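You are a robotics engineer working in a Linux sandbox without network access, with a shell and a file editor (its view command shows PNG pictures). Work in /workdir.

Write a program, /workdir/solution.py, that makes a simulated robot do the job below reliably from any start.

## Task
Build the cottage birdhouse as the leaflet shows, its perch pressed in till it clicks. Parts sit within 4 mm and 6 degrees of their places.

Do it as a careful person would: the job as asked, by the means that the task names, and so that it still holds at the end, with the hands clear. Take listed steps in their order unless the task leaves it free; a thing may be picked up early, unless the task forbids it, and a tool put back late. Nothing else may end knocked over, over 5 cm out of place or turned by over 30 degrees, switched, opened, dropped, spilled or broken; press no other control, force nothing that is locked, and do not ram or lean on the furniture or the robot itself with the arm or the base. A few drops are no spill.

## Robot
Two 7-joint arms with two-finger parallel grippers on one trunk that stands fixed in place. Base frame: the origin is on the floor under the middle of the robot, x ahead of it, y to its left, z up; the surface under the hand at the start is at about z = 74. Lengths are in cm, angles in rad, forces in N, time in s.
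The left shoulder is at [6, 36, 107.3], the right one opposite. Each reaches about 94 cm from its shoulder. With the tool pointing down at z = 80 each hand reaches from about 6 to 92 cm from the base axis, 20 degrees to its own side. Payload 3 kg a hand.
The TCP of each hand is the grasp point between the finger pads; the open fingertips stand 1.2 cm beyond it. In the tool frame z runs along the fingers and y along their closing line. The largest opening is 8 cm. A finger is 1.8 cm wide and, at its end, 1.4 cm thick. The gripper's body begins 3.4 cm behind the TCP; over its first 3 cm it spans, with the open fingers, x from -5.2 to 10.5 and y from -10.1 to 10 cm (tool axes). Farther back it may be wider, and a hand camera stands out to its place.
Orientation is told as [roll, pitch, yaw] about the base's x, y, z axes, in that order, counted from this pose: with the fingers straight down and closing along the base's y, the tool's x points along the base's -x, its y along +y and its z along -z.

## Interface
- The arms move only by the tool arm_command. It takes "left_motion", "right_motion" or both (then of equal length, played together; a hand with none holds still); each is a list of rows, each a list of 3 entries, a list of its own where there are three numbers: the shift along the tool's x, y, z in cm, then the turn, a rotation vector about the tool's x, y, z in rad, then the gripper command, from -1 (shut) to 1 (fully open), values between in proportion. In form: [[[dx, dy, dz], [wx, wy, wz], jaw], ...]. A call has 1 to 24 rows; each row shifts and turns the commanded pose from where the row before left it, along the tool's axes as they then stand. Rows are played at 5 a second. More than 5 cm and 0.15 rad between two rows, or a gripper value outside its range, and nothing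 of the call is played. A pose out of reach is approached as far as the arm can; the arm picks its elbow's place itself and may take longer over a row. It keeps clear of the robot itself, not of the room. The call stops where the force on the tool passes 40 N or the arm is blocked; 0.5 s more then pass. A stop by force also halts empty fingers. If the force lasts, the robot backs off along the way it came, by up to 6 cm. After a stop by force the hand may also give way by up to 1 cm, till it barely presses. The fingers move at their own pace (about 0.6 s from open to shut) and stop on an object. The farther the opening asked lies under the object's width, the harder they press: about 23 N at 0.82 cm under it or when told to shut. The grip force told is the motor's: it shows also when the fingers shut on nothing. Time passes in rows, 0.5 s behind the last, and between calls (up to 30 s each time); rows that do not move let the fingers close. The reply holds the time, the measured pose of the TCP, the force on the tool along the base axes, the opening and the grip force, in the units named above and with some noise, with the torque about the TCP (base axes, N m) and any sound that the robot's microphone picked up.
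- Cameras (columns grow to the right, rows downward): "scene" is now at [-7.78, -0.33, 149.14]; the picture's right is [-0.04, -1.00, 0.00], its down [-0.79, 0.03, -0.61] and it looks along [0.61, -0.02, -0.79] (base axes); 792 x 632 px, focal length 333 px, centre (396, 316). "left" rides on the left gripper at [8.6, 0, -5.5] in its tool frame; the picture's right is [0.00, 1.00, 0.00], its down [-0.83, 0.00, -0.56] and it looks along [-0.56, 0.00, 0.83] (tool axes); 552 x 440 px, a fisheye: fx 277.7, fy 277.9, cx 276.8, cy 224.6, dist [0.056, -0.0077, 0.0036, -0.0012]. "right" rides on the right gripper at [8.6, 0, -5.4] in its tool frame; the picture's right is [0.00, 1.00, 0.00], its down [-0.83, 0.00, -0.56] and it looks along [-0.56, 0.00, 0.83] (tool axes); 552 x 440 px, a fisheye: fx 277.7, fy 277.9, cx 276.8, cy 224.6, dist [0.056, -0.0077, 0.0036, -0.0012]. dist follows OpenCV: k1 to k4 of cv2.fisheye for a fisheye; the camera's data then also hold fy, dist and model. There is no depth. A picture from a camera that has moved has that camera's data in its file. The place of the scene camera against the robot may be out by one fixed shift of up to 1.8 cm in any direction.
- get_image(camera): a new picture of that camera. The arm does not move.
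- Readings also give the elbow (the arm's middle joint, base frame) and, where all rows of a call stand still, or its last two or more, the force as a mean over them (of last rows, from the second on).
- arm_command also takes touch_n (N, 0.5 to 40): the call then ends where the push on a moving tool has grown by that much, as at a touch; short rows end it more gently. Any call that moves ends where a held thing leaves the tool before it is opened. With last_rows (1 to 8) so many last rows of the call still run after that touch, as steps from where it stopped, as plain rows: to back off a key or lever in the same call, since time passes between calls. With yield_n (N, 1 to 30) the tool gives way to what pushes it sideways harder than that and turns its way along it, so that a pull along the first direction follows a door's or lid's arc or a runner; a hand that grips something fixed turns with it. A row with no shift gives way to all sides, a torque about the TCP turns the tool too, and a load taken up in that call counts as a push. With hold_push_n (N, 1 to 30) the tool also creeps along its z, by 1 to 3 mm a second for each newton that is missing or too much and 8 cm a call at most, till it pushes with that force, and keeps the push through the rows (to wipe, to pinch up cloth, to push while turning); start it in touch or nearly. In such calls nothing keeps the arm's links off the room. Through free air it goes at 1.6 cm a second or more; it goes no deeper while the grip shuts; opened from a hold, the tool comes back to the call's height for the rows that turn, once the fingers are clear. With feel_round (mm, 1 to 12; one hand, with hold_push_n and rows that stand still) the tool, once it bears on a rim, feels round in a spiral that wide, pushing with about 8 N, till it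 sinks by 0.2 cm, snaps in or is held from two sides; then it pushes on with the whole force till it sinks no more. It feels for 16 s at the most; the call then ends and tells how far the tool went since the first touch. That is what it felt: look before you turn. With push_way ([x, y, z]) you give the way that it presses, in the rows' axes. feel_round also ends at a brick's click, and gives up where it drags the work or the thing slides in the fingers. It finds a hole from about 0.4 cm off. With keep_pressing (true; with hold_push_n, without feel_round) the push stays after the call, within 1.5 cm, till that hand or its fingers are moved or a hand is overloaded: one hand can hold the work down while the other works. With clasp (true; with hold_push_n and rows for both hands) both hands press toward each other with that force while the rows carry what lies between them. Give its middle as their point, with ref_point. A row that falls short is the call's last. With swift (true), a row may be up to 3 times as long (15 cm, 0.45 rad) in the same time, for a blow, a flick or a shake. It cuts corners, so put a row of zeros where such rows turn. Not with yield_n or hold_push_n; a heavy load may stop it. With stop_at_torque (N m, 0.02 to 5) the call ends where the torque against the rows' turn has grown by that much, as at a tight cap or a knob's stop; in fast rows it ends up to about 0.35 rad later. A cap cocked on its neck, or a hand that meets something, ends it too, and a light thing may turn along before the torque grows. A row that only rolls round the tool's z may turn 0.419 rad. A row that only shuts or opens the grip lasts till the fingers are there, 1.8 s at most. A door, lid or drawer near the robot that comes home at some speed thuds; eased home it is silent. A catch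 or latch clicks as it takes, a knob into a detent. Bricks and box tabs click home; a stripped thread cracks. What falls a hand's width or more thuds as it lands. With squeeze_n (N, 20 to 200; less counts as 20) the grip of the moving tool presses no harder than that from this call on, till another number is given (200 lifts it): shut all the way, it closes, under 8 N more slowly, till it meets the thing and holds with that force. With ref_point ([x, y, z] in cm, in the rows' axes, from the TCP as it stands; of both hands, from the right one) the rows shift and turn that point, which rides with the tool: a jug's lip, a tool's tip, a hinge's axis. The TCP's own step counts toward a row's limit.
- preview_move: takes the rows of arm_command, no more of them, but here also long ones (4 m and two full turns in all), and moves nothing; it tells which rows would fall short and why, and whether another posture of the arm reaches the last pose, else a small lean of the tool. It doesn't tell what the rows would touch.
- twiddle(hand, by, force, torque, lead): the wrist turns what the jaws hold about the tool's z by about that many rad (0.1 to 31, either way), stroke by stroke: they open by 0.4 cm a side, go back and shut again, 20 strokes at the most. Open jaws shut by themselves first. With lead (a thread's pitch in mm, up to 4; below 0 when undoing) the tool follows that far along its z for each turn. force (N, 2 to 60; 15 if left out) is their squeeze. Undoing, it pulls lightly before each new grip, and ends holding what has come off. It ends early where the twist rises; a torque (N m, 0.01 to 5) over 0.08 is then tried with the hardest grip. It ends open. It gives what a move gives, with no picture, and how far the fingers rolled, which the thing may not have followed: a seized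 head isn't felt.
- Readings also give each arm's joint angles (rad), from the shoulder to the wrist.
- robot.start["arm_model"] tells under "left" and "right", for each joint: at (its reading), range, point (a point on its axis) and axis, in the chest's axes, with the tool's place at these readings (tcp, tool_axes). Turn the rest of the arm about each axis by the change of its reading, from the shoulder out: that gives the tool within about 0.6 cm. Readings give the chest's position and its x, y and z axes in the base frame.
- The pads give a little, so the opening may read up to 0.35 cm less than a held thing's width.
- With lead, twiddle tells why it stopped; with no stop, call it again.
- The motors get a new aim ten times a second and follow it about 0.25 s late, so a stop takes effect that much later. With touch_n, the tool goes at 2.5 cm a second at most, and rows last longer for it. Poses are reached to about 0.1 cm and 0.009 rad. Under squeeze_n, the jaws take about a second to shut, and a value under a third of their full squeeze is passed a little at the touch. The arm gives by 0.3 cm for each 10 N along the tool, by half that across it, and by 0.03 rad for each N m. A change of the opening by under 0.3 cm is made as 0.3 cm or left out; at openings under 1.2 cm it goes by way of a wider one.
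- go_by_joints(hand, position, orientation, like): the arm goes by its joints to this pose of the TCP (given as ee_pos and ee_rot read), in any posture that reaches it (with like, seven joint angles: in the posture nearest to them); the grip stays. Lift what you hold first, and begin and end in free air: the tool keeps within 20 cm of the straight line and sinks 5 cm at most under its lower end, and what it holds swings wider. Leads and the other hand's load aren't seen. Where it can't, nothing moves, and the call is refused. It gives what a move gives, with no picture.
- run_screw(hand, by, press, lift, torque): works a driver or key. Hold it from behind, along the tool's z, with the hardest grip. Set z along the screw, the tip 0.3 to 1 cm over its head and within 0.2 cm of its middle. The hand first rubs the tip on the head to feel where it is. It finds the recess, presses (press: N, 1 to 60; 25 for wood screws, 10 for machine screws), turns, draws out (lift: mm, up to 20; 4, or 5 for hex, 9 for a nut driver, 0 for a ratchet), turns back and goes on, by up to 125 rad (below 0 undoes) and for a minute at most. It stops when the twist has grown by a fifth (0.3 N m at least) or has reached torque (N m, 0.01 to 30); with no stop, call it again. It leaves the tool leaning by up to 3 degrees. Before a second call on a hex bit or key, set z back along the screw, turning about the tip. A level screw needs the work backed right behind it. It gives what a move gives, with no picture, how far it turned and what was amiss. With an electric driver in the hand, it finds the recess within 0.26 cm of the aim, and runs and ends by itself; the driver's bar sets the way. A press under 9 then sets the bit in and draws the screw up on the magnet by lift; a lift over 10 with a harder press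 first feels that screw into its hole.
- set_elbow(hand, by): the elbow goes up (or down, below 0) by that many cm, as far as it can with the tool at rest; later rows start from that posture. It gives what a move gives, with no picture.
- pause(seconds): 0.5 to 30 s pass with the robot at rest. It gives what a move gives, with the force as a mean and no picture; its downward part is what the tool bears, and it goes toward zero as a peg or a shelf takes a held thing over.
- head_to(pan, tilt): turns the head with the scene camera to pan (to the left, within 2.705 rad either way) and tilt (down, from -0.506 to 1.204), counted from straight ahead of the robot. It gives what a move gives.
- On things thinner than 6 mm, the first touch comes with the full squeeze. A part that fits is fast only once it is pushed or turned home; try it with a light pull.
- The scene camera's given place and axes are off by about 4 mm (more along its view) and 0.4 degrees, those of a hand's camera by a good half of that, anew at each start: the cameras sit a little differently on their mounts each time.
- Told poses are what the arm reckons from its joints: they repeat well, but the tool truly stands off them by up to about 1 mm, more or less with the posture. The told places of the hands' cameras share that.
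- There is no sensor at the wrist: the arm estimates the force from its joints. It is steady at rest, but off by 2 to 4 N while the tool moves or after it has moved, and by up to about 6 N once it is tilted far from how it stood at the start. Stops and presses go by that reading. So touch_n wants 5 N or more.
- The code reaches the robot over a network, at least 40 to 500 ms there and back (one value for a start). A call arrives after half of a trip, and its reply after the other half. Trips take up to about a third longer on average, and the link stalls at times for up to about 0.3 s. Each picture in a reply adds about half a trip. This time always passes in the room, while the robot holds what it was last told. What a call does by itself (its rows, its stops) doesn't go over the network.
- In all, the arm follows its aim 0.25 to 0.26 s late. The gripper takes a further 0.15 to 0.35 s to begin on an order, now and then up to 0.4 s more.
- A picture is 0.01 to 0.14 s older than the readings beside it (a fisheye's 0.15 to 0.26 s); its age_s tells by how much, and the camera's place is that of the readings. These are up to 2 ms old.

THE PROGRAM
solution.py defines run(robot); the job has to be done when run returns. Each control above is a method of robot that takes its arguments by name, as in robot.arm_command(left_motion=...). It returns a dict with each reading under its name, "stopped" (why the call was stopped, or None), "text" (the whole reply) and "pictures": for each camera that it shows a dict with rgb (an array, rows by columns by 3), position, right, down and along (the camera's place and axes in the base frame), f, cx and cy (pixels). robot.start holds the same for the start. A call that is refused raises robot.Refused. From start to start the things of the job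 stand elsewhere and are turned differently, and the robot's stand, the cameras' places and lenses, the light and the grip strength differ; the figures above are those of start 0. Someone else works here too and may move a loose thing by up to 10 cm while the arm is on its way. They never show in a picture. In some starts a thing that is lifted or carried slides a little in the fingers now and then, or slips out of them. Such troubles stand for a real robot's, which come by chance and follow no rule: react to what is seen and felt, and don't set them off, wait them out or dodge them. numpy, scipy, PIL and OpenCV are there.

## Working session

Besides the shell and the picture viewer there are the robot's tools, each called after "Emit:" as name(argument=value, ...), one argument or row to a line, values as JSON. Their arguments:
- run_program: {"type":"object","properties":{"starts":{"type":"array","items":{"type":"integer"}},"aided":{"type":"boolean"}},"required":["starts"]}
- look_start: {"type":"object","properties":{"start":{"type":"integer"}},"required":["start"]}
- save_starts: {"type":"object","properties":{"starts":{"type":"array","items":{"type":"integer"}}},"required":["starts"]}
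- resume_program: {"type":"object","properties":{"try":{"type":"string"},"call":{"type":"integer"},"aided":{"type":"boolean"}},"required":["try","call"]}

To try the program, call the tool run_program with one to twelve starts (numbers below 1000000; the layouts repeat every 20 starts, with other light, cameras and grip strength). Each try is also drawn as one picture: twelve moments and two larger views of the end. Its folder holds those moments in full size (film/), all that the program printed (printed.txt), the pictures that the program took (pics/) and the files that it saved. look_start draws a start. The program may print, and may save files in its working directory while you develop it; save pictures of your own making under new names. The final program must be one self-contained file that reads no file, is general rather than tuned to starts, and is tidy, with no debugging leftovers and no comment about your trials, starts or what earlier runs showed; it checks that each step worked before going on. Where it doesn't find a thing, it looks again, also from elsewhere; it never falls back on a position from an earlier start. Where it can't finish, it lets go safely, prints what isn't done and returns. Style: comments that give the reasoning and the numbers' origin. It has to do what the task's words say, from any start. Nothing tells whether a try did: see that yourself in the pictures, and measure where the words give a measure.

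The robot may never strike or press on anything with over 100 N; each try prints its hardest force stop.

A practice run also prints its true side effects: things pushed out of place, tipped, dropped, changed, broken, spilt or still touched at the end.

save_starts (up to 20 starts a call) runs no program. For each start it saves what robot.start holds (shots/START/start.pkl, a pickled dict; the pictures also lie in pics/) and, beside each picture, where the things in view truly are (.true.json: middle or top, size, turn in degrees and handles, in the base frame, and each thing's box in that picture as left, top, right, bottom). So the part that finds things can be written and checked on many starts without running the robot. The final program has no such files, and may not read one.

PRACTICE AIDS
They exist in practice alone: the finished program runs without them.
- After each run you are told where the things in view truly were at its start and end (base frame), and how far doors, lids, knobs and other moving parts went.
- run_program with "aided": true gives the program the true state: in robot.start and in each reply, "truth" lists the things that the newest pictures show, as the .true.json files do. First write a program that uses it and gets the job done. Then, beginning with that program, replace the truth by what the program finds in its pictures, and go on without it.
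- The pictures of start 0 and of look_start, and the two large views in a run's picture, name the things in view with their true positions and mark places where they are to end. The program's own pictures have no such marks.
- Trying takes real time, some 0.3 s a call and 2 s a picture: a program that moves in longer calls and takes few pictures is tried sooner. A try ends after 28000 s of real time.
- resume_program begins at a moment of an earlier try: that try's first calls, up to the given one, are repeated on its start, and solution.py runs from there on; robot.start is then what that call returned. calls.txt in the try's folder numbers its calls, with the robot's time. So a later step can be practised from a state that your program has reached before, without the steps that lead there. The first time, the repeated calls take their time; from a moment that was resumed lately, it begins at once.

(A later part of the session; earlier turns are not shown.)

```bash
cd /workdir && wc -l src/*.py && cat src/10_geom.py src/20_kit.py
```

```text
   307 src/10_geom.py
   164 src/20_kit.py
   154 src/30_vision.py
   155 src/40_find.py
   261 src/50_arm.py
   253 src/60_bench.py
   239 src/70_hands.py
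   337 src/80_job.py
  1870 total
"""Builds the cottage birdhouse in the order of its leaflet.

Every joint of the kit has about 0.5 mm of play a side, less than the arms and their cameras are good for as they
come. So each part is found by fitting a model of its edges to the hand cameras' pictures, is measured again in the
fingers together with its seat, and is then tried gently until it goes in.

Lengths are in cm, angles in rad, forces in N. Poses are 4 x 4 matrices in the robot's base frame.
"""
import collections
import functools
import itertools

import cv2
import numpy as np
from scipy.spatial import ConvexHull
from scipy.spatial.distance import cdist
from scipy.spatial.transform import Rotation

_DBG = {}  #dbg
def dbg(*a): print('   .', *a)  #dbg
DEG = np.pi / 180
X, Y, Z = np.eye(3)
TABLE = 74.0                                 # height of the table's top, as the robot's description gives it


class Trouble(Exception):
    """A step did not work out; the message says how."""


class Dropped(Trouble):
    """A thing has slipped out of an arm's fingers."""

    def __init__(self, thing, arm):
        super().__init__(f'the {thing.name} has slipped out of the fingers')
        self.thing, self.arm = thing, arm


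class OutOfReach(Trouble):
    """There is no way to take a thing as it lies."""


# ---------------------------------------------------------------------------------------------------------- poses

def shift(x=0.0, y=0.0, z=0.0):
    T = np.eye(4)
    T[:3, 3] = x, y, z
    return T


def turn(axis, angle=1.0):
    T = np.eye(4)
    T[:3, :3] = cv2.Rodrigues(np.asarray(axis, float) * angle)[0]
    return T


def step(d):
    """The pose for six numbers: a shift and a rotation vector."""
    T = turn(d[3:6])
    T[:3, 3] = d[:3]
    return T


def rotvec(T):
    return Rotation.from_matrix(T[:3, :3]).as_rotvec()


def inv(T):
    U = np.eye(4)
    U[:3, :3] = T[:3, :3].T
    U[:3, 3] = -U[:3, :3] @ T[:3, 3]
    return U


def carry(T, points):
    return np.asarray(points, float) @ T[:3, :3].T + T[:3, 3]


def unit(v):
    return v / np.linalg.norm(v, axis=-1, keepdims=True)


def flat(x, y, z, yaw=0.0):
    """The pose of something that stands level."""
    return shift(x, y, z) @ turn(Z, yaw)


def frame(origin, axes):
    """The pose with this origin and these three axes, which may have been rounded."""
    T = shift(*origin)
    T[:3, :3] = Rotation.from_matrix(np.transpose(axes)).as_matrix()
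    return T


def yaw_of(T):
    return np.arctan2(T[1, 0], T[0, 0])


def wrap(angle, period=2 * np.pi):
    return (angle + period / 2) % period - period / 2


def apart(A, B):
    """Distance and angle between two poses."""
    return np.linalg.norm(A[:3, 3] - B[:3, 3]), np.linalg.norm(rotvec(inv(A) @ B))


def within(points, bounds, margin):
    return ((points > bounds[0] + margin) & (points < bounds[1] - margin)).all()


def about(point, T):
    """The turn T, made about a point."""
    return shift(*point) @ T @ shift(*-np.asarray(point, float))


def raised(T, height):
    return shift(z=height) @ T


def upright(T, like):
    """The pose with the place and the yaw of T, but tilted as `like` is."""
    U = turn(Z, rotvec(T @ inv(like))[2]) @ like
    U[:3, 3] = T[:3, 3]
    return U


DOWN = np.diag([-1.0, 1.0, -1.0, 1.0])       # the tool's axes with the fingers down and closing along y


def tool_at(point, yaw, lean=0.0):
    """A tool pose. The camera trails the heading `yaw`; with a positive `lean` the wrist leans toward that heading,
    which lifts the camera and makes it look more steeply down."""
    return flat(*point, yaw) @ turn(Y, lean) @ DOWN


# --------------------------------------------------------------------------------------------------------- shapes

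def box(x0, x1, y0, y1, z0, z1):
    return np.array(list(itertools.product((x0, x1), (y0, y1), (z0, z1))), float)


def ring(radius, n=32):
    a = (np.arange(n) + 0.5) * 2 * np.pi / n
    return radius * np.column_stack([np.cos(a), np.sin(a)])


def rectangle(w, h):
    return np.array([[-w, -h], [w, -h], [w, h], [-w, h]]) / 2


def prism(outline, z0, z1):
    return np.array([[x, y, z] for x, y in outline for z in (z0, z1)], float)


def plate(outline, y0, y1):
    """An outline in x and z, drawn out along y."""
    return prism(outline, y0, y1)[:, [0, 2, 1]]


def ellipsoid(middle, radii, lean=0.0):
    rings = [[*(p * np.cos(a)), np.sin(a)] for a in np.linspace(-1.4, 1.4, 9) for p in ring(1.0, 20)]
    return carry(shift(*middle) @ turn(Y, lean), np.array(rings) * radii)


def along(a, b, spacing):
    """Points spread over a segment, clear of its ends, where edges round off in a picture."""
    length = np.linalg.norm(b - a)
    n = max(int(round(length / spacing)), min(int(length / 0.11), 6), 1)       # short edges have to count, too
    return a + (b - a) * ((np.arange(n) + 0.5) / n)[:, None]


class Solid:
    """A convex solid, given by its corners and kept as the planes that bound it."""

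    def __init__(self, corners):
        self.hull = ConvexHull(corners)
        self.corners = np.asarray(corners, float)
        planes = np.unique(self.hull.equations.round(6), axis=0)
        self.normals, self.offsets = planes[:, :3], planes[:, 3]

    def distance(self, points):
        """Signed distance; off an edge or corner it is too small, which errs on the safe side."""
        return (points @ self.normals.T + self.offsets).max(axis=1)

    def hides(self, eye, points, grow):
        """Which of the sight lines from `eye` to the points pass through the solid, grown by `grow`?"""
        start = self.normals @ eye + self.offsets - grow
        rate = (points - eye) @ self.normals.T
        rate[np.abs(rate) < 1e-9] = 1e-9
        t = -start / rate
        enters = np.where(rate < 0, t, 0.0).max(axis=1)
        leaves = np.where(rate > 0, t, 1.0).min(axis=1)
        return np.maximum(enters, 0.0) < np.minimum(leaves, 1.0)

    def edges(self):
        """Each edge as its two ends and the normals of the faces that meet there."""
        hull = self.hull
        for i, j in ((i, j) for i in range(len(hull.simplices)) for j in hull.neighbors[i] if i < j):
            n1, n2 = hull.equations[i, :3], hull.equations[j, :3]
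            if n1 @ n2 < 0.9999:
                a, b = np.intersect1d(hull.simplices[i], hull.simplices[j])
                yield self.corners[a], self.corners[b], n1, n2


class Shape:
    """A kind of thing, made of convex solids, with points on its edges for fitting it to pictures.

    `tones` names, for all solids or for each, picture channels in which it is brighter than what lies round it.
    Each of the `marks` is a loop drawn on a face: (pose of that face, outline, channel, +1 if the inside is the
    brighter, else -1). `colour` is what it is sought by, `turns` leave it the same, `extras` are solids without edges.
    """

    def __init__(self, name, solids, tones=None, marks=(), colour=None, turns=(np.eye(4),), extras=(), spacing=0.25):
        self.name, self.turns = name, turns
        self.solids = [Solid(s) for s in (*solids, *extras)]
        self.corners = np.vstack([*solids, *extras])
        self.middle = (self.corners.min(axis=0) + self.corners.max(axis=0)) / 2
        self.radius = np.linalg.norm(self.corners - self.middle, axis=1).max()
        self.patches = [(colour, solids)]    # its colours, the hindmost first
        self.rests = [shift(z=TABLE)]        # the ways in which it can lie on the table
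        self.yaws = np.arange(0, 360 / len(turns), 15) * DEG
        self.grasps, self.handles, self.stock = [], [], []
        self.mistakes = []                   # turns that leave it so much the same that they pass from afar
        rows, channels = [], []
        for solid, tone in zip(self.solids, [tones] * len(solids) if isinstance(tones, str) else tones or ()):
            for a, b, n1, n2 in solid.edges():
                points = along(a, b, spacing)
                for other in self.solids:
                    if other is not solid:   # where two solids join there is no edge to see
                        for nudge in (n1 - n2, n2 - n1):
                            points = points[other.distance(points + 0.02 * nudge) > 0]
                rows += [[*p, *(b - a), *n1, *n2, 0] for p in points]
                channels += [tone] * len(points)
        for face, outline, channel, sign in marks:
            loop = carry(face, np.column_stack([outline, np.zeros(len(outline))]))
            for a, b in zip(loop, np.roll(loop, -1, axis=0)):
                points = along(a, b, spacing)
                rows += [[*p, *(b - a), *face[:3, 2], *np.cross(b - a, face[:3, 2]), sign] for p in points]
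                channels += [channel] * len(points)
        rows = np.array(rows).reshape(-1, 13)
        self.points, self.face1, self.mark = rows[:, 0:3], rows[:, 6:9], rows[:, 12]
        self.tangent, self.face2 = unit(rows[:, 3:6]), unit(rows[:, 9:12])
        self.tones = np.array(channels)

    def skin(self):
        """Points all over the surface, for asking how near it comes to something else."""
        spacing, points = np.clip(self.radius / 12, 0.5, 1.2), []
        for solid in self.solids:
            for a, b, c in solid.corners[solid.hull.simplices]:
                n = int(np.ceil(max(np.linalg.norm(e) for e in (b - a, c - a, c - b)) / spacing))
                points += [a + (b - a) * i / n + (c - a) * j / n for i in range(n + 1) for j in range(n + 1 - i)]
        points = np.array(points)
        return np.vstack([points[np.unique(np.round(points / (0.8 * spacing)), axis=0, return_index=True)[1]],
                          self.corners])

    def distance(self, points, limit):
        """The least distance of the points from the shape, as far as that is under `limit`."""
        low, high = self.corners.min(axis=0) - limit, self.corners.max(axis=0) + limit
        points = points[((points > low) & (points < high)).all(axis=1)]
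        return min([limit] + [s.distance(points).min() for s in self.solids if len(points)])

    def hides(self, eye, points, grow):
        return np.any([s.hides(eye, points, grow) for s in self.solids], axis=0)


def gap(shape, pose, other, other_pose, limit):
    """The room between two shapes, as far as that is under `limit`."""
    if np.linalg.norm(carry(pose, shape.middle) - carry(other_pose, other.middle)) > shape.radius + other.radius + limit:
        return limit
    T = inv(other_pose) @ pose
    return min(other.distance(carry(T, shape.skin), limit), shape.distance(carry(inv(T), other.corners), limit))


def levelled(shape, pose):
    """The nearest pose in which the shape lies on the table."""
    rest = max(shape.rests, key=lambda rest: rest[2, :3] @ pose[2, :3])
    return flat(*pose[:2, 3], 0, yaw_of(pose @ inv(rest))) @ rest


# A way to hold a thing: the tool's pose in its frame, its width there, the opening to come with, how much worse it is.
Grasp = collections.namedtuple('Grasp', 'tool width opening cost', defaults=(0,))


class Thing:
    """Something in the room. Its pose is kept in the frame of its holder: the base, an arm, or the room (None)."""

    def __init__(self, shape, local, holder=None):
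        self.shape, self.name, self.local, self.holder = shape, shape.name, local, holder
        self.seat = local                    # where it belongs in its holder
        self.origin = self.goal = None       # once it is picked up: its last holder and seat, and its pose to be

    @property
    def pose(self):
        return self.local if self.holder is None else self.holder.pose @ self.local

    @property
    def middle(self):
        return carry(self.pose, self.shape.middle)

    @property
    def carrier(self):
        """What holds its holder."""
        return getattr(self.holder, 'holder', None)

    def put(self, pose, holder=None):
        self.local, self.holder = pose if holder is None else inv(holder.pose) @ pose, holder


# -------------------------------------------------------------------------------------------------------- the kit
# All sizes were measured in close pictures of the parts.

FRONT = turn(X, 90 * DEG)                    # a face that looks along -y, with its outline in x and z
SLOPE = np.tan(40 * DEG)                     # pitch of the gables and the roof
HALF_TURNS, QUARTER_TURNS, ANY_TURN = ([turn(Z, 2 * np.pi * k / n) for k in range(n)] for n in (2, 4, 12))

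# The base, about the middle of its top. Its front, with the cake and the fences, is toward -y.
BASE_THICK = 2.2
HOUSE = shift(0, 2.5, 0)                     # middle of the house and of the nest's hole
CAKE_HOLE = shift(0, -7.7, 0)
SOCKETS = [shift(x, y, 0) for y in (7.5, -2.5) for x in (5.5, -5.5)]
SLOTS = [shift(x, -8.3, 0) for x in (6.0, -6.0)]
BASE = Shape('base', [box(-10, 10, -10.3, 10.3, -BASE_THICK, 0)], marks=[
    (np.eye(4), rectangle(20, 20.6), 'G', 1), (HOUSE, ring(2.29, 48), 'G', -1), (CAKE_HOLE, ring(1.59, 36), 'G', -1),
    *[(T, rectangle(1.3, 1.3), 'G', -1) for T in SOCKETS], *[(T, rectangle(6.1, 0.7), 'G', -1) for T in SLOTS]],
    colour='green')
# It is too wide for the jaws, so they reach into its two round holes and hold the wood between them.
BASE.grasps = [Grasp(tool_at((0, -3.05, 0.05), yaw), 6.56, 7.9) for yaw in (0, np.pi)]

# The cake and the plug, about the middle of their feet. The fingertips stay above the depth of their holes.
WELL = 1.4


def stub(radius):
    """A cylinder 3 cm high with chamfers of 1 mm."""
    return [np.vstack([prism(ring(radius), 0.1, 2.9), prism(ring(radius - 0.1), 0, 3)])]


CAKE = Shape('seed cake', stub(1.5), 'yellow warm', [(shift(z=3), ring(1.12), 'white', 1)], turns=ANY_TURN, spacing=0.15)
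CAKE.patches = [('yellow', [prism(ring(1.5, 12), 0, 3)]), ('seed', [prism(ring(1.3, 12), 2.9, 3)])]
CAKE.grasps = [Grasp(tool_at((0, 0, 2.85), 0), 3.0, 4.6)]
PLUG = Shape('nest plug', stub(2.2), 'warm', [(shift(z=3), ring(1.92), 'R', -1)], turns=ANY_TURN)
PLUG.patches = [('peat', [prism(ring(1.8, 12), 2.9, 3)])]
PLUG.grasps = [Grasp(tool_at((0, 0, 2.85), 0), 4.4, 6.0)]

# A post, about the middle of its shoulder: a core that runs on as the tenon, and four ribs with grooves between.
POST_TOP, TENON = 10.6, 1.2
POST = Shape('corner post', [box(-0.6, 0.6, -0.6, 0.6, -TENON, POST_TOP)] + [
    box(0.35 * x, 1.1 * x, 0.35 * y, 1.1 * y, 0, POST_TOP) for x in (-1, 1) for y in (-1, 1)],
    'white', colour='white', turns=QUARTER_TURNS)
POST.grasps = [Grasp(tool_at((0, 0, POST_TOP - 1.5), 0), 2.2, 3.6)]

# The walls, about the middle of their feet, with their faces toward -y and +y.
PEAK = 16.2


def wall(half, *top):
    """A wall's plate, from half its width and the right half of its top. Its lower corners are chamfered."""
    side = [(half - 0.2, 0), (half, 0.2), *top]
    return plate(side + [(-x, z) for x, z in side], -0.3, 0.3)


GABLE_PLATE = wall(4.85, (4.85, PEAK - 4.85 * SLOPE), (0, PEAK))
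GABLE = Shape('gable wall', [GABLE_PLATE], 'blue', colour='blue', turns=HALF_TURNS)
GABLE.grasps = [Grasp(tool_at((0, 0, PEAK - 2.1), 0), 0.6, 2.6)]
BOSS = shift(0, -1.2, 6.0)                   # mouth of the perch's hole, in the boss on the entrance wall
ENTRANCE = Shape('entrance wall', [GABLE_PLATE, carry(BOSS, plate(ring(1.0, 20), 0, 1.0))], ['blue', 'R'],
                 [(BOSS @ FRONT, ring(0.35, 12), 'R', -1)])
ENTRANCE.patches = [('blue', [GABLE_PLATE])]
ENTRANCE.grasps = [Grasp(T @ GABLE.grasps[0].tool, 0.6, 2.6) for T in HALF_TURNS]
WINDOW = Shape('window wall', [wall(4.35, (4.35, 11))], 'blue', colour='blue', turns=HALF_TURNS)
# Next to the taller entrance wall in the rack, the hand's body has to lie along the slope of that wall's gable.
WINDOW.grasps = [Grasp(tool_at((0, 0, 9.7), 0), 0.6, 2.6),
                 Grasp(tool_at((-2.2, 0, 10.9), 0, -40 * DEG), 0.6, 2.6, cost=2),
                 Grasp(tool_at((2.2, 0, 10.9), 0, 40 * DEG), 0.6, 2.6, cost=4)]

# A fence, likewise. Held by its edges it faces the camera; the lean keeps the hand's body off the perch.
SLOT_DEPTH = 1.4
PICKET = np.array([(-0.525, 1.8), (0.525, 1.8), (0.525, 5.1), (0, 5.7), (-0.525, 5.1)])
FENCE = Shape('picket fence', [plate(PICKET + (x, 0), -0.3, 0.3) for x in (-2.475, -0.825, 0.825, 2.475)] + [
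    np.vstack([box(-3, 3, -0.3, 0.3, 0.1, 1.85), box(-3, 3, -0.2, 0.2, 0, 0.1)])], 'white', colour='white',
    turns=HALF_TURNS, extras=[box(-2.9, 2.9, -0.15, 0.15, 3.8, 4.5)], spacing=0.2)
FENCE.grasps = [Grasp(tool_at((0, 0, 5.0), 90 * DEG, -lean * DEG), 6.0, 7.2, cost=abs(lean - 20) / 5)
                for lean in (20, 28)]

# The perch, about the middle of its shoulder, with the tenon toward +y. It is eight-sided. The hand has to lean back
# from the wall so that its camera clears the gable; the pads' lowest corners then come to 0.12 above the table.
PERCH_HALF, PERCH_TENON = 0.6, 0.8
PERCH = Shape('perch', [plate(ring(0.65, 8), -3.8, 0), plate(ring(0.35, 16), -0.1, PERCH_TENON)], 'R warm dark',
              colour='wood', spacing=0.15)
PERCH.grasps = [Grasp(tool_at((0, -2.4, 1.0), -90 * DEG, 45 * DEG), 1.2, 2.8)]
PERCH.handles = [Grasp(tool_at((0, -1.9, 0.78), yaw * DEG), 1.2, 2.6) for yaw in (90, -90)] + [
    Grasp(tool_at((0, -1.5, 0.78), yaw * DEG), 4.6, 6.2, cost=2) for yaw in (0, 180)]

# The roof, about the hole in the top of its ridge, which runs along y.
ROOF_HIGH, ROOF_THICK = 10.0, 2.65           # from the ridge's top to the eaves, and to the top of the hollow under it
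RIDGE = box(-0.9, 0.9, -7.5, 7.5, -2.45, 0)
SLABS = [plate([(0, -ROOF_THICK), (8.45 * s, -ROOF_HIGH), (8.9 * s, -9.45), (0, -1.7)], -7.5, 7.5) for s in (-1, 1)]
ROOF = Shape('roof', [RIDGE, *SLABS], ['white', 'red', 'red'], [(np.eye(4), ring(0.35, 12), 'G', -1)], turns=HALF_TURNS)
ROOF.patches = [('red', SLABS), ('white', [RIDGE])]
ROOF.grasps = [Grasp(tool_at((0, 0, -0.6), 90 * DEG), 1.8, 3.4)]

# The finch, about the foot of its collar, with its head toward +x and its peg toward -z.
PEG = 1.3
FINCH_BODY = [ellipsoid((0, 0, 1.85), (1.78, 0.9, 1.22)), ellipsoid((1.35, 0, 3.35), (0.82, 0.82, 0.82)),
              ellipsoid((-2.05, 0, 2.65), (1.0, 0.45, 0.36))]
FINCH = Shape('finch', FINCH_BODY + [prism(ring(0.7, 16), 0, 0.8), prism(ring(0.3, 12), -PEG, 0.1)],
              ['yellow unblue'] * 3 + ['R unblue'] * 2, spacing=0.15)
FINCH.patches = [('yellow', FINCH_BODY)]
# It lies on a flank and is held from head to tail, at its longest: the jaws squeeze it out if they are 5 mm off that.
# A hand that leans toward its back by 45 degrees has it upright when it leans the other way.
ON_FLANK = [turn(X, roll * DEG) for roll in (90, -90)]
FINCH.grasps = [Grasp(shift(-0.35, 0, 2.45) @ inv(T) @ tool_at((0, -0.2 * side, 0.7), -90 * side * DEG, 45 * DEG), 4.75, 6.4)
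                for T, side in zip(ON_FLANK, (1, -1))]
# Just to move it, it may also be held from peg to back, or by its flanks if it has come to rest on breast and peg.
ON_BREAST = turn(Y, 63 * DEG)
FINCH.handles = [Grasp(shift(*point) @ inv(T) @ tool_at((0, 0, 0.45), (yaw + half) * DEG), width, width + 1.6, cost)
                 for half in (0, 180) for point, turns, yaw, width, cost in (
                     ((-0.35, 0, 2.45), ON_FLANK, 90, 4.75, 0), ((-0.1, 0, 1.4), ON_FLANK, 0, 5.4, 2),
                     ((-0.2, 0, 2.1), [ON_BREAST], 0, 1.8, 0)) for T in turns]
# Once it stands on the ridge it is turned from above, by its flanks.
FINCH_TWIST = [Grasp(tool_at((0, 0, 2.3), yaw), 1.8, 3.4) for yaw in (0, np.pi)]

# The room that the finished house takes up, in the base's frame.
HOUSE_SPACE = Shape('house', [BASE.corners, box(-9, 9, -9, 10, 0, 19)])

# How each loose thing lies on the table, but for its place and yaw.
BASE.rests = [shift(z=TABLE + BASE_THICK)]
ROOF.rests = [shift(z=TABLE + ROOF_HIGH)]
PERCH.rests = [shift(z=TABLE + PERCH_HALF)]
FINCH.rests = [shift(z=TABLE + 0.9) @ T for T in ON_FLANK] + [shift(z=TABLE + 1.1) @ ON_BREAST]
PERCH.mistakes = [about(PERCH.middle, turn(Z, np.pi))]
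FINCH.mistakes = [about((0, 0, 1.85), turn(axis, np.pi)) for axis in (X, Y, Z)]


def rack(name, outline, stock):
    """A wooden rack, about its middle on the table, with the (shape, pose) of each part that stands in it."""
    block = box(*outline, 0, 2.2)
    shape = Shape(name, [block], marks=[(shift(z=2.2), np.array(outline)[[[0, 2], [1, 2], [1, 3], [0, 3]]], 'R', 1)])
    shape.patches = [('rack', [block]), (stock[0][0].patches[0][0], [carry(T, part.corners) for part, T in stock])]
    shape.stock = stock
    return shape


POST_RACK = rack('rack of the posts', (-2.5, 2.5, -11.5, 11.5), [(POST, shift(0, y, 2.1)) for y in (-8.7, -2.9, 2.9, 8.7)])
WALL_RACK = rack('rack of the walls', (-6.1, 6.1, -11.5, 11.5), [
    (part, shift(0, y, 0.8)) for part, y in ((WINDOW, -9), (WINDOW, -3), (ENTRANCE, 3), (GABLE, 9))])
FENCE_RACK = rack('rack of the fences', (-4.15, 10.7, -4.75, 4.75), [(FENCE, shift(0, y, 0.6)) for y in (-2.6, 2.6)])

FENCE_RACK.mistakes = HALF_TURNS[1:]

# The leaflet faces the robot and leans back from its foot by 30 degrees. The table stands square to the robot.
LEAFLET = Shape('leaflet', [prism([(0, 0), (15, 0), (15, 27), (0, 0.5)], -21, 21)[:, [2, 0, 1]]], colour='white')
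LEAFLET.yaws = np.array([-100, -90, -80]) * DEG
TABLE_SIZE = (72, 126)

# The hand, in the tool's frame (z along the fingers): body, the box on one side, camera and its stalk, wrist.
HAND_SOLIDS = [np.vstack([box(-1.9, 1.9, -10.1, 10.1, -11.2, -3.4), box(-3.2, 3.2, -3.2, 3.2, -11.2, -9.0)]),
               box(-5.2, -2.5, -1.8, 1.8, -8.5, -4.8),
               plate([(7.4, -6.7), (9.7, -5.2), (11.4, -7.3), (9.2, -8.9)], -1.5, 1.5),
               plate([(2.5, -9.4), (8.5, -7.0), (8.5, -8.2), (2.5, -10.6)], -0.6, 0.6),
               prism(ring(5.0, 12), -26, -11.2)]
HAND, PALM = Shape('hand', HAND_SOLIDS), Shape('palm', HAND_SOLIDS[:1])


@functools.lru_cache(maxsize=None)
def fingers(opening):
    """Each finger is a straight end with the pad, and a root that slants outward."""
    end = box(-0.9, 0.9, 0, 1.4, -1.0, 1.2)
    root = np.vstack([box(-0.95, 0.95, 0.7, 1.5, -1.0, -0.9), box(-1.05, 1.05, 1.0, 2.65, -3.5, -3.0)])
    return Shape('fingers', [(s + [0, opening / 2, 0]) * [1, side, 1] for side in (-1, 1) for s in (end, root)])
```

```bash
cd /workdir && cat src/30_vision.py src/40_find.py
```

```text
# ------------------------------------------------------------------------------------------------------- pictures

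class View:
    """One picture with its camera."""

    def __init__(self, picture):
        self.rgb = picture['rgb'].astype(np.float32)
        self.light = (self.rgb / self.rgb.mean()) ** 2.2           # only in linear light does blur leave edges in place
        self.focal = np.array([picture['f'], picture.get('fy', picture['f'])])
        self.centre = np.array([picture['cx'], picture['cy']]) - 0.5   # told from the first pixel's corner
        self.dist = picture['dist'] if picture.get('model') == 'fisheye' else None
        self.pose = frame(picture['position'], [picture[k] for k in ('right', 'down', 'along')])
        self.screens = []                    # (shape, pose) of what rides with the camera and blocks its view
        self.arm = self.tool = self.search = None
        self.channels = {}

    def pixels(self, points):
        """Where points, given in the camera's frame, fall in the picture."""
        xy, z = points[..., :2], points[..., 2:]
        if self.dist is None:
            return self.centre + self.focal * xy / np.maximum(z, 1e-3)
        r = np.linalg.norm(xy, axis=-1, keepdims=True) + 1e-9
        angle = np.minimum(np.arctan2(r, z), 1.5)
        return self.centre + self.focal * xy / r * angle * np.polyval([*self.dist[::-1], 1.0], angle ** 2)

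    def project(self, points):
        return self.pixels(carry(inv(self.pose), points))

    def sight(self, uv):
        """The direction, in the room, in which a pixel looks."""
        xy = (uv - self.centre) / self.focal
        if self.dist is not None:
            r = angle = np.linalg.norm(xy) + 1e-9
            for _ in range(5):
                angle = r / np.polyval([*self.dist[::-1], 1.0], angle ** 2)
            xy = xy / r * np.tan(min(angle, 1.5))
        return self.pose[:3, :3] @ unit(np.array([*xy, 1.0]))

    def shows(self, uv, margin=3):
        """Which pixels lie in the picture? A fisheye's corners are black beyond 1.07 rad from its axis."""
        size = np.array(self.rgb.shape[1::-1])
        inside = ((uv >= margin) & (uv < size - 1 - margin)).all(axis=-1)
        if self.dist is not None:
            inside &= np.linalg.norm((uv - self.centre) / self.focal, axis=-1) < 1.1
        return inside

    def channel(self, name):
        if name not in self.channels:
            mixes = {'R': (1, 0, 0), 'G': (0, 1, 0), 'white': (0, 0, 1), 'blue': (-1, 0, 1), 'yellow': (0.5, 0.5, -0.4),
                     'red': (0.6, -1.2, 0), 'warm': (1, -1, 0), 'unblue': (0, 0, -1), 'grey': (0.3, 0.4, 0.3),
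                     'dark': (-0.15, -0.2, -0.15)}
            self.channels[name] = self.light @ np.array(mixes[name], np.float32)
        return self.channels[name]


def sample(image, uv):
    """The image's values at a two-dimensional array of pixel places."""
    uv = uv.astype(np.float32)
    return cv2.remap(image, uv[..., 0], uv[..., 1], cv2.INTER_CUBIC, borderMode=cv2.BORDER_REPLICATE)


class Sighting:
    """The edge points of a shape that a view should show, and where the picture has edges near them."""

    def __init__(self, view, shape, in_camera, screens, creases):
        eye = inv(in_camera)[:3, 3]
        sight = eye - shape.points
        sight /= np.linalg.norm(sight, axis=1, keepdims=True)
        facing1, facing2 = (sight * shape.face1).sum(axis=1), (sight * shape.face2).sum(axis=1)
        is_mark = shape.mark != 0
        outline = (facing1 > 0) != (facing2 > 0)
        crease = (np.minimum(facing1, facing2) > 0.15) & ((shape.face1 * shape.face2).sum(axis=1) < 0.5)
        use = np.where(is_mark, facing1 > 0.2, outline | (crease & creases))
        use &= np.abs((sight * shape.tangent).sum(axis=1)) < 0.97
        uv = view.pixels(carry(in_camera, shape.points))
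        use &= view.shows(uv) & (carry(in_camera, shape.points)[:, 2] > 1)
        k = np.flatnonzero(use)
        k = k[~shape.hides(eye, shape.points[k] + 0.03 * sight[k], -0.005)]
        for other, pose in screens:
            to_other = inv(pose) @ view.pose @ in_camera
            k = k[~other.hides(carry(to_other, eye), carry(to_other, shape.points[k]), 0.2)]
        self.view, self.points, self.tones = view, shape.points[k], shape.tones[k]
        self.k = k  #dbg
        ahead = view.pixels(carry(in_camera, self.points + 0.01 * shape.tangent[k])) - uv[k]
        ahead /= np.linalg.norm(ahead, axis=1, keepdims=True)
        outward = np.where(is_mark[k, None], shape.face2[k], shape.face1[k] + shape.face2[k])
        outward = view.pixels(carry(in_camera, self.points + 0.01 * outward)) - uv[k]
        self.normal = ahead[:, ::-1] * [1, -1]
        self.normal *= np.where((self.normal * outward).sum(axis=1) < 0, -1, 1)[:, None]
        self.sign = np.where(is_mark, shape.mark, outline)[k]      # 0: either side may be the brighter
        self.uv = uv[k]

    def search(self, reach):
        """Takes for each point the best edge within `reach` pixels across it: strong, near and the right way round."""
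        if not len(self.points):
            self.found, self.weight, self.seen = np.zeros(0, bool), np.zeros(0), self.uv
            return
        t = np.arange(-reach - 1.5, reach + 1.51, 0.5)
        line = self.uv[:, None] + t[:, None] * self.normal[:, None]
        beside = self.normal[:, None, ::-1] * [1, -1]
        drop = np.zeros((len(line), len(t) - 4))
        for tones in np.unique(self.tones):
            for signed in (True, False):
                k = np.flatnonzero((self.tones == tones) & ((self.sign != 0) == signed))
                for tone in (tones.split() if signed else ['G']) if len(k) else ():
                    profile = np.mean([sample(self.view.channel(tone), line[k] + s * beside[k]) for s in (-1, 0, 1)], axis=0)
                    change = profile[:, :-4] - profile[:, 4:]
                    drop[k] = np.maximum(drop[k], change * self.sign[k, None] if signed else np.abs(change))
        # A step is judged as the eye and the grain see it, against the brightness round it.
        drop /= 2.2 * np.maximum(sample(self.view.channel('grey'), line).mean(axis=1, keepdims=True), 0.05) ** 0.55
        t, left, middle, right = t[3:-3], drop[:, :-2], drop[:, 1:-1], drop[:, 2:]
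        merit = np.minimum(middle, 0.25) * np.exp(-0.5 * (t / reach) ** 2) * ((middle >= left) & (middle > right))
        rows, best = np.arange(len(merit)), merit.argmax(axis=1)
        left, middle, right = left[rows, best], middle[rows, best], right[rows, best]
        offset = t[best] + 0.25 * (right - left) / np.maximum(2 * middle - left - right, 1e-6)
        self.found = merit[rows, best] > 0.025                     # the grain makes steps of about 0.02
        self.weight = self.found * np.clip(middle / 0.15, 0, 1) * np.where(self.sign == 0, 0.5, 1.0)
        self.seen = self.uv + np.where(self.found, offset, 0.0)[:, None] * self.normal

    def misses(self, in_camera):
        return ((self.view.pixels(carry(in_camera, self.points)) - self.seen) * self.normal).sum(axis=1)


def align(subjects, place, spread, reaches=(8, 5, 3, 2, 2), creases=True):
    """Moves models till their edges lie on the pictures' edges.

    `subjects` lists (view, shape, screens); place(x) gives each shape's pose in its camera for the unknowns x, whose
    likely sizes are `spread`. Returns x and, for each subject, the share of its edge points that the picture bears out.
    """
    # Blur and glare make a thing look a little larger or smaller than it is. That is one more unknown for each.
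    n, spread = len(spread), np.r_[spread, [0.4] * len(subjects)]
    x = np.zeros(len(spread))
    for reach in reaches:
        sightings = [Sighting(view, shape, T, screens, creases and reach <= 2)
                     for (view, shape, screens), T in zip(subjects, place(x[:n]))]
        if sum(len(s.points) for s in sightings) < 8:
            return x[:n], np.zeros(len(subjects))
        for s in sightings:
            s.search(reach)
        weight = np.concatenate([s.weight for s in sightings])

        def misses(x):
            return np.concatenate([s.misses(T) + grown * s.sign for s, T, grown in zip(sightings, place(x[:n]), x[n:])])

        miss, start = misses(x), x.copy()
        J = np.column_stack([(misses(x + 1e-4 * e) - miss) / 1e-4 for e in np.eye(len(x))])
        for scale in (0.6, 0.4, 0.25, 0.2, 0.2):
            w = weight / (1 + ((miss + J @ (x - start)) / (scale * reach)) ** 2) ** 2
            # Neighbouring points share their errors, so each counts as if it were good to a whole pixel only.
            x = np.linalg.solve(J.T @ (w[:, None] * J) + np.diag(spread ** -2.0), J.T @ (w * (J @ start - miss)))
    _DBG['align'] = sightings, place(x[:n]), J, w; _DBG['x'] = x  #dbg
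    good = np.split(np.abs(misses(x)) < 1.0, np.cumsum([len(s.points) for s in sightings]))
    return x[:n], np.array([np.sum(s.found & ok) / max(len(ok), 20) for s, ok in zip(sightings, good)])


# -------------------------------------------------------------------------------------------------- finding things

# Each colour as ranges of log(red / green), log(blue / green) and log(green), all counted from the table's brown. That
# takes out the light's and the camera's cast. The ranges lie round what the parts show, with room for shade.
COLOURS = {'table': ((-0.16, 0.16), (-0.2, 0.2), (-1.0, 0.7)), 'green': ((-1.3, -0.65), (-0.45, 0.25), (-0.4, 3)),
           'blue': ((-1.4, -0.65), (0.42, 1.4), (-0.4, 3)), 'white': ((-0.66, -0.18), (0.06, 0.8), (0.2, 3)),
           'red': ((0.6, 2.0), (0.1, 1.3), (-2, 1)), 'yellow': ((-0.45, 0.25), (-2.5, -0.65), (-0.3, 3)),
           'seed': ((-0.5, -0.18), (-0.45, 0.17), (0.95, 3)), 'wood': ((-0.13, 0.25), (-0.65, -0.12), (0.2, 1.4)),
           'rack': ((-0.08, 0.3), (-0.7, -0.17), (-0.7, 1.4)), 'peat': ((-0.32, -0.03), (0.09, 0.45), (-1.3, -0.15))}


def likeness(logs, colour):
    """For each pixel, from 0 to 1, how well it agrees with a colour."""
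    low, high = np.array(COLOURS[colour], np.float32).T
    return np.clip(0.5 + np.minimum(logs - low, high - logs) / np.float32([0.1, 0.12, 0.3]), 0, 1).min(axis=-1)


class Search:
    """Seeks things in one view by their colours and silhouettes."""

    def __init__(self, view, table=None):
        self.view, self.bounds, self.maps = view, table, {}
        light = cv2.GaussianBlur(view.light, (0, 0), 0.8) + 0.01
        logs = np.log(light / light[..., 1:2])[..., [0, 2, 1]]
        logs[..., 2] = np.log(light[..., 1])
        # The table's brown is the commonest one straight ahead; then its slow changes over the picture are followed.
        uv = view.project(np.mgrid[40:90, -50:50, TABLE:TABLE + 1].reshape(3, -1).T)
        ahead = logs[tuple(uv[view.shows(uv)].astype(int).T[::-1])]
        brown = ahead[(ahead[:, 0] > 0.3) & (ahead[:, 0] < 1.3) & (ahead[:, 1] < -0.3)]
        logs -= np.median(brown, axis=0) if len(brown) else 0
        self.bare = likeness(logs, 'table')
        self.logs = logs - cv2.blur(logs * self.bare[..., None], (61, 61)) / (cv2.blur(self.bare, (61, 61))[..., None] + 0.02)
        self.open = np.ones(logs.shape[:2], np.uint8)              # the pixels that nothing else accounts for
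        if table is not None:
            rim = carry(shift(*table.mean(axis=0), TABLE), np.column_stack([
                rectangle(*(np.array(TABLE_SIZE) + 3)), np.zeros(4)]))
            rim = np.vstack([along(a, b, 2.0) for a, b in zip(rim, np.roll(rim, -1, axis=0))])
            self.open = cv2.fillPoly(self.open * 0, [view.project(rim).astype(np.int32)], 1)
        self.field = self.open

    def reopen(self, known):
        """Leaves all to the search but what the hand and the known things, given as (shape, pose), hide."""
        self.open = self.field.copy()
        for shape, pose in self.view.screens + known:
            self.cover(shape, pose)

    def like(self, colour):
        if colour not in self.maps:
            self.maps[colour] = likeness(self.logs, colour)
        return self.maps[colour]

    def table(self):
        """The table's nearest right and farthest left corner: where a rectangle of its size is most like it."""
        grid = np.stack(np.meshgrid(np.arange(10, 125.0), np.arange(-90, 90.0), [TABLE], indexing='ij'), axis=-1)[:, :, 0]
        like = sample(self.bare, self.view.project(grid)) - 0.3
        fits = cv2.matchTemplate(like, np.ones(TABLE_SIZE, np.float32), cv2.TM_CCORR)
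        corner = grid[np.unravel_index(fits.argmax(), fits.shape)][:2]
        return np.array([corner, corner + TABLE_SIZE])

    def paint(self, image, outlines, value, origin=(0, 0)):
        for uv in outlines:
            cv2.fillConvexPoly(image, cv2.convexHull(np.int32(16 * (uv - origin))), value, cv2.LINE_8, 4)

    def cover(self, shape, pose):
        """Takes a known thing out of the search. Its edges are drawn piece by piece, as a fisheye bends them."""
        free = np.ones_like(self.open)
        for solid in shape.solids:
            points = solid.corners[solid.hull.simplices]
            points = np.concatenate([points, (points + np.roll(points, 1, axis=1)) / 2], axis=1)
            self.paint(free, self.view.project(carry(pose, points)), 0)
        self.open &= cv2.erode(free, np.ones((5, 5), np.uint8))

    def overlap(self, shape, pose):
        """From 0 to 1, how well each of the shape's colours fills its silhouette and keeps within it."""
        outlines = [[self.view.project(carry(pose, s)) for s in solids] for _, solids in shape.patches]
        uv = np.vstack([uv for patch in outlines for uv in patch])
        band = int(np.clip(0.15 * np.ptp(uv, axis=0).max(), 3, 8))
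        low = np.maximum(uv.min(axis=0) - band, 0).astype(int)
        high = np.minimum(uv.max(axis=0) + band + 1, self.open.shape[::-1]).astype(int)
        if (high - low < 2 * band).any():
            return 0.0
        window = np.s_[low[1]:high[1], low[0]:high[0]]
        labels, score = np.zeros_like(self.open[window]), 1.0
        for k, patch in enumerate(outlines):
            self.paint(labels, patch, k + 1, low)
        for k, (colour, _) in enumerate(shape.patches):
            inside, like = np.uint8(labels == k + 1), self.like(colour)[window] * self.open[window]
            near = cv2.dilate(inside, np.ones((2 * band + 1, 2 * band + 1), np.uint8))
            area = (inside * (0.4 + 0.6 * self.open[window])).sum()            # what is hidden counts a little against
            score *= 2 * (like * inside).sum() / (area + (like * near).sum() + 1)
        return score ** (1 / len(shape.patches))

    def seeds(self, shape, rest):
        """Places to start from, under the thickest clusters of each of the shape's colours: (place, pose about it)."""
        size = 0.4 * shape.radius * self.view.focal[0] / (1.2 * (self.view.pose[2, 3] - TABLE))
        for colour, solids in shape.patches:
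            middle = carry(rest, np.vstack(solids).mean(axis=0))
            dense = cv2.GaussianBlur(self.like(colour) * self.open, (0, 0), np.clip(size, 1.5, 20))
            rows, columns = np.nonzero((dense == cv2.dilate(dense, np.ones((7, 7)))) & (dense > 0.03))
            for k in np.argsort(-dense[rows, columns])[:4]:
                sight = self.view.sight(np.array([columns[k], rows[k]]))
                if sight[2] < -0.2:
                    point = self.view.pose[:3, 3] + sight * (middle[2] - self.view.pose[2, 3]) / sight[2]
                    yield point[:2], shift(-middle[0], -middle[1]) @ rest

    def sharpen(self, shape, pose):
        """Fits the edges of a shape that lies on the table, and of what stands in it. Returns support and pose."""
        parts, middle = [(shape, np.eye(4))] + shape.stock, carry(pose, shape.middle)

        def moved(x):
            return about(middle, flat(x[0], x[1], 0, x[2])) @ pose

        subjects = [(self.view, part, self.view.screens + [(other, pose @ U) for other, U in parts if U is not T])
                    for part, T in parts]
        x, support = align(subjects, lambda x: [inv(self.view.pose) @ moved(x) @ T for _, T in parts],
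                           [0.5, 0.5, 0.1], (4, 3, 2))
        return support.mean(), moved(x)


def find(shape, searches):
    """The pose in which the shape best matches all the views, or None if it matches none of them well."""
    def score(place, rest):
        if np.abs(wrap(yaw_of(place) - shape.yaws)).min() > 10 * DEG and not len(shape.points):
            return 0.0
        corners = carry(place @ rest, shape.corners)[:, :2]
        if searches[0].bounds is not None and not within(corners, searches[0].bounds, -3):
            return 0.0
        return sum(search.overlap(shape, place @ rest) ** 2 for search in searches)

    starts, found = [], []
    for point, rest in (seed for search in searches for rest in shape.rests for seed in search.seeds(shape, rest)):
        tries = [flat(*point, 0, yaw) for yaw in shape.yaws]
        starts += sorted(((score(place, rest), place, rest) for place in tries), key=lambda t: -t[0])[:3]
    for best, place, rest in sorted(starts, key=lambda t: -t[0])[:10]:
        # The longest stride is about the pitch of a rack, where the match has false peaks.
        for stride in np.array([0.45, 0.16, 0.08, 0.04, 0.45, 0.08, 0.04, 0.02]) * max(shape.radius, 4):
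            moves = [flat(x, y, 0, yaw / shape.radius) for x, y, yaw in stride * np.vstack([np.eye(3), -np.eye(3)])]
            for _ in range(6):
                better, moved = max(((score(place @ move, rest), place @ move) for move in moves), key=lambda m: m[0])
                if better <= best:
                    break
                best, place = better, moved
        found.append((best, place, rest))
    best, place, rest = max(found, key=lambda f: f[0], default=(0, None, None))
    if best == 0:
        return None
    search = max(searches, key=lambda s: s.overlap(shape, place @ rest))
    overlap = search.overlap(shape, place @ rest)
    if overlap < 0.45 or not len(shape.points):
        return place @ rest if overlap >= 0.45 else None
    # Some silhouettes hardly change with a quarter or half turn, as the base's and the perch's. The edges decide.
    tries = [place @ T @ rest for T in QUARTER_TURNS if search.overlap(shape, place @ T @ rest) > 0.8 * overlap]
    return max((search.sharpen(shape, T) for T in tries), key=lambda t: t[0])[1]
```

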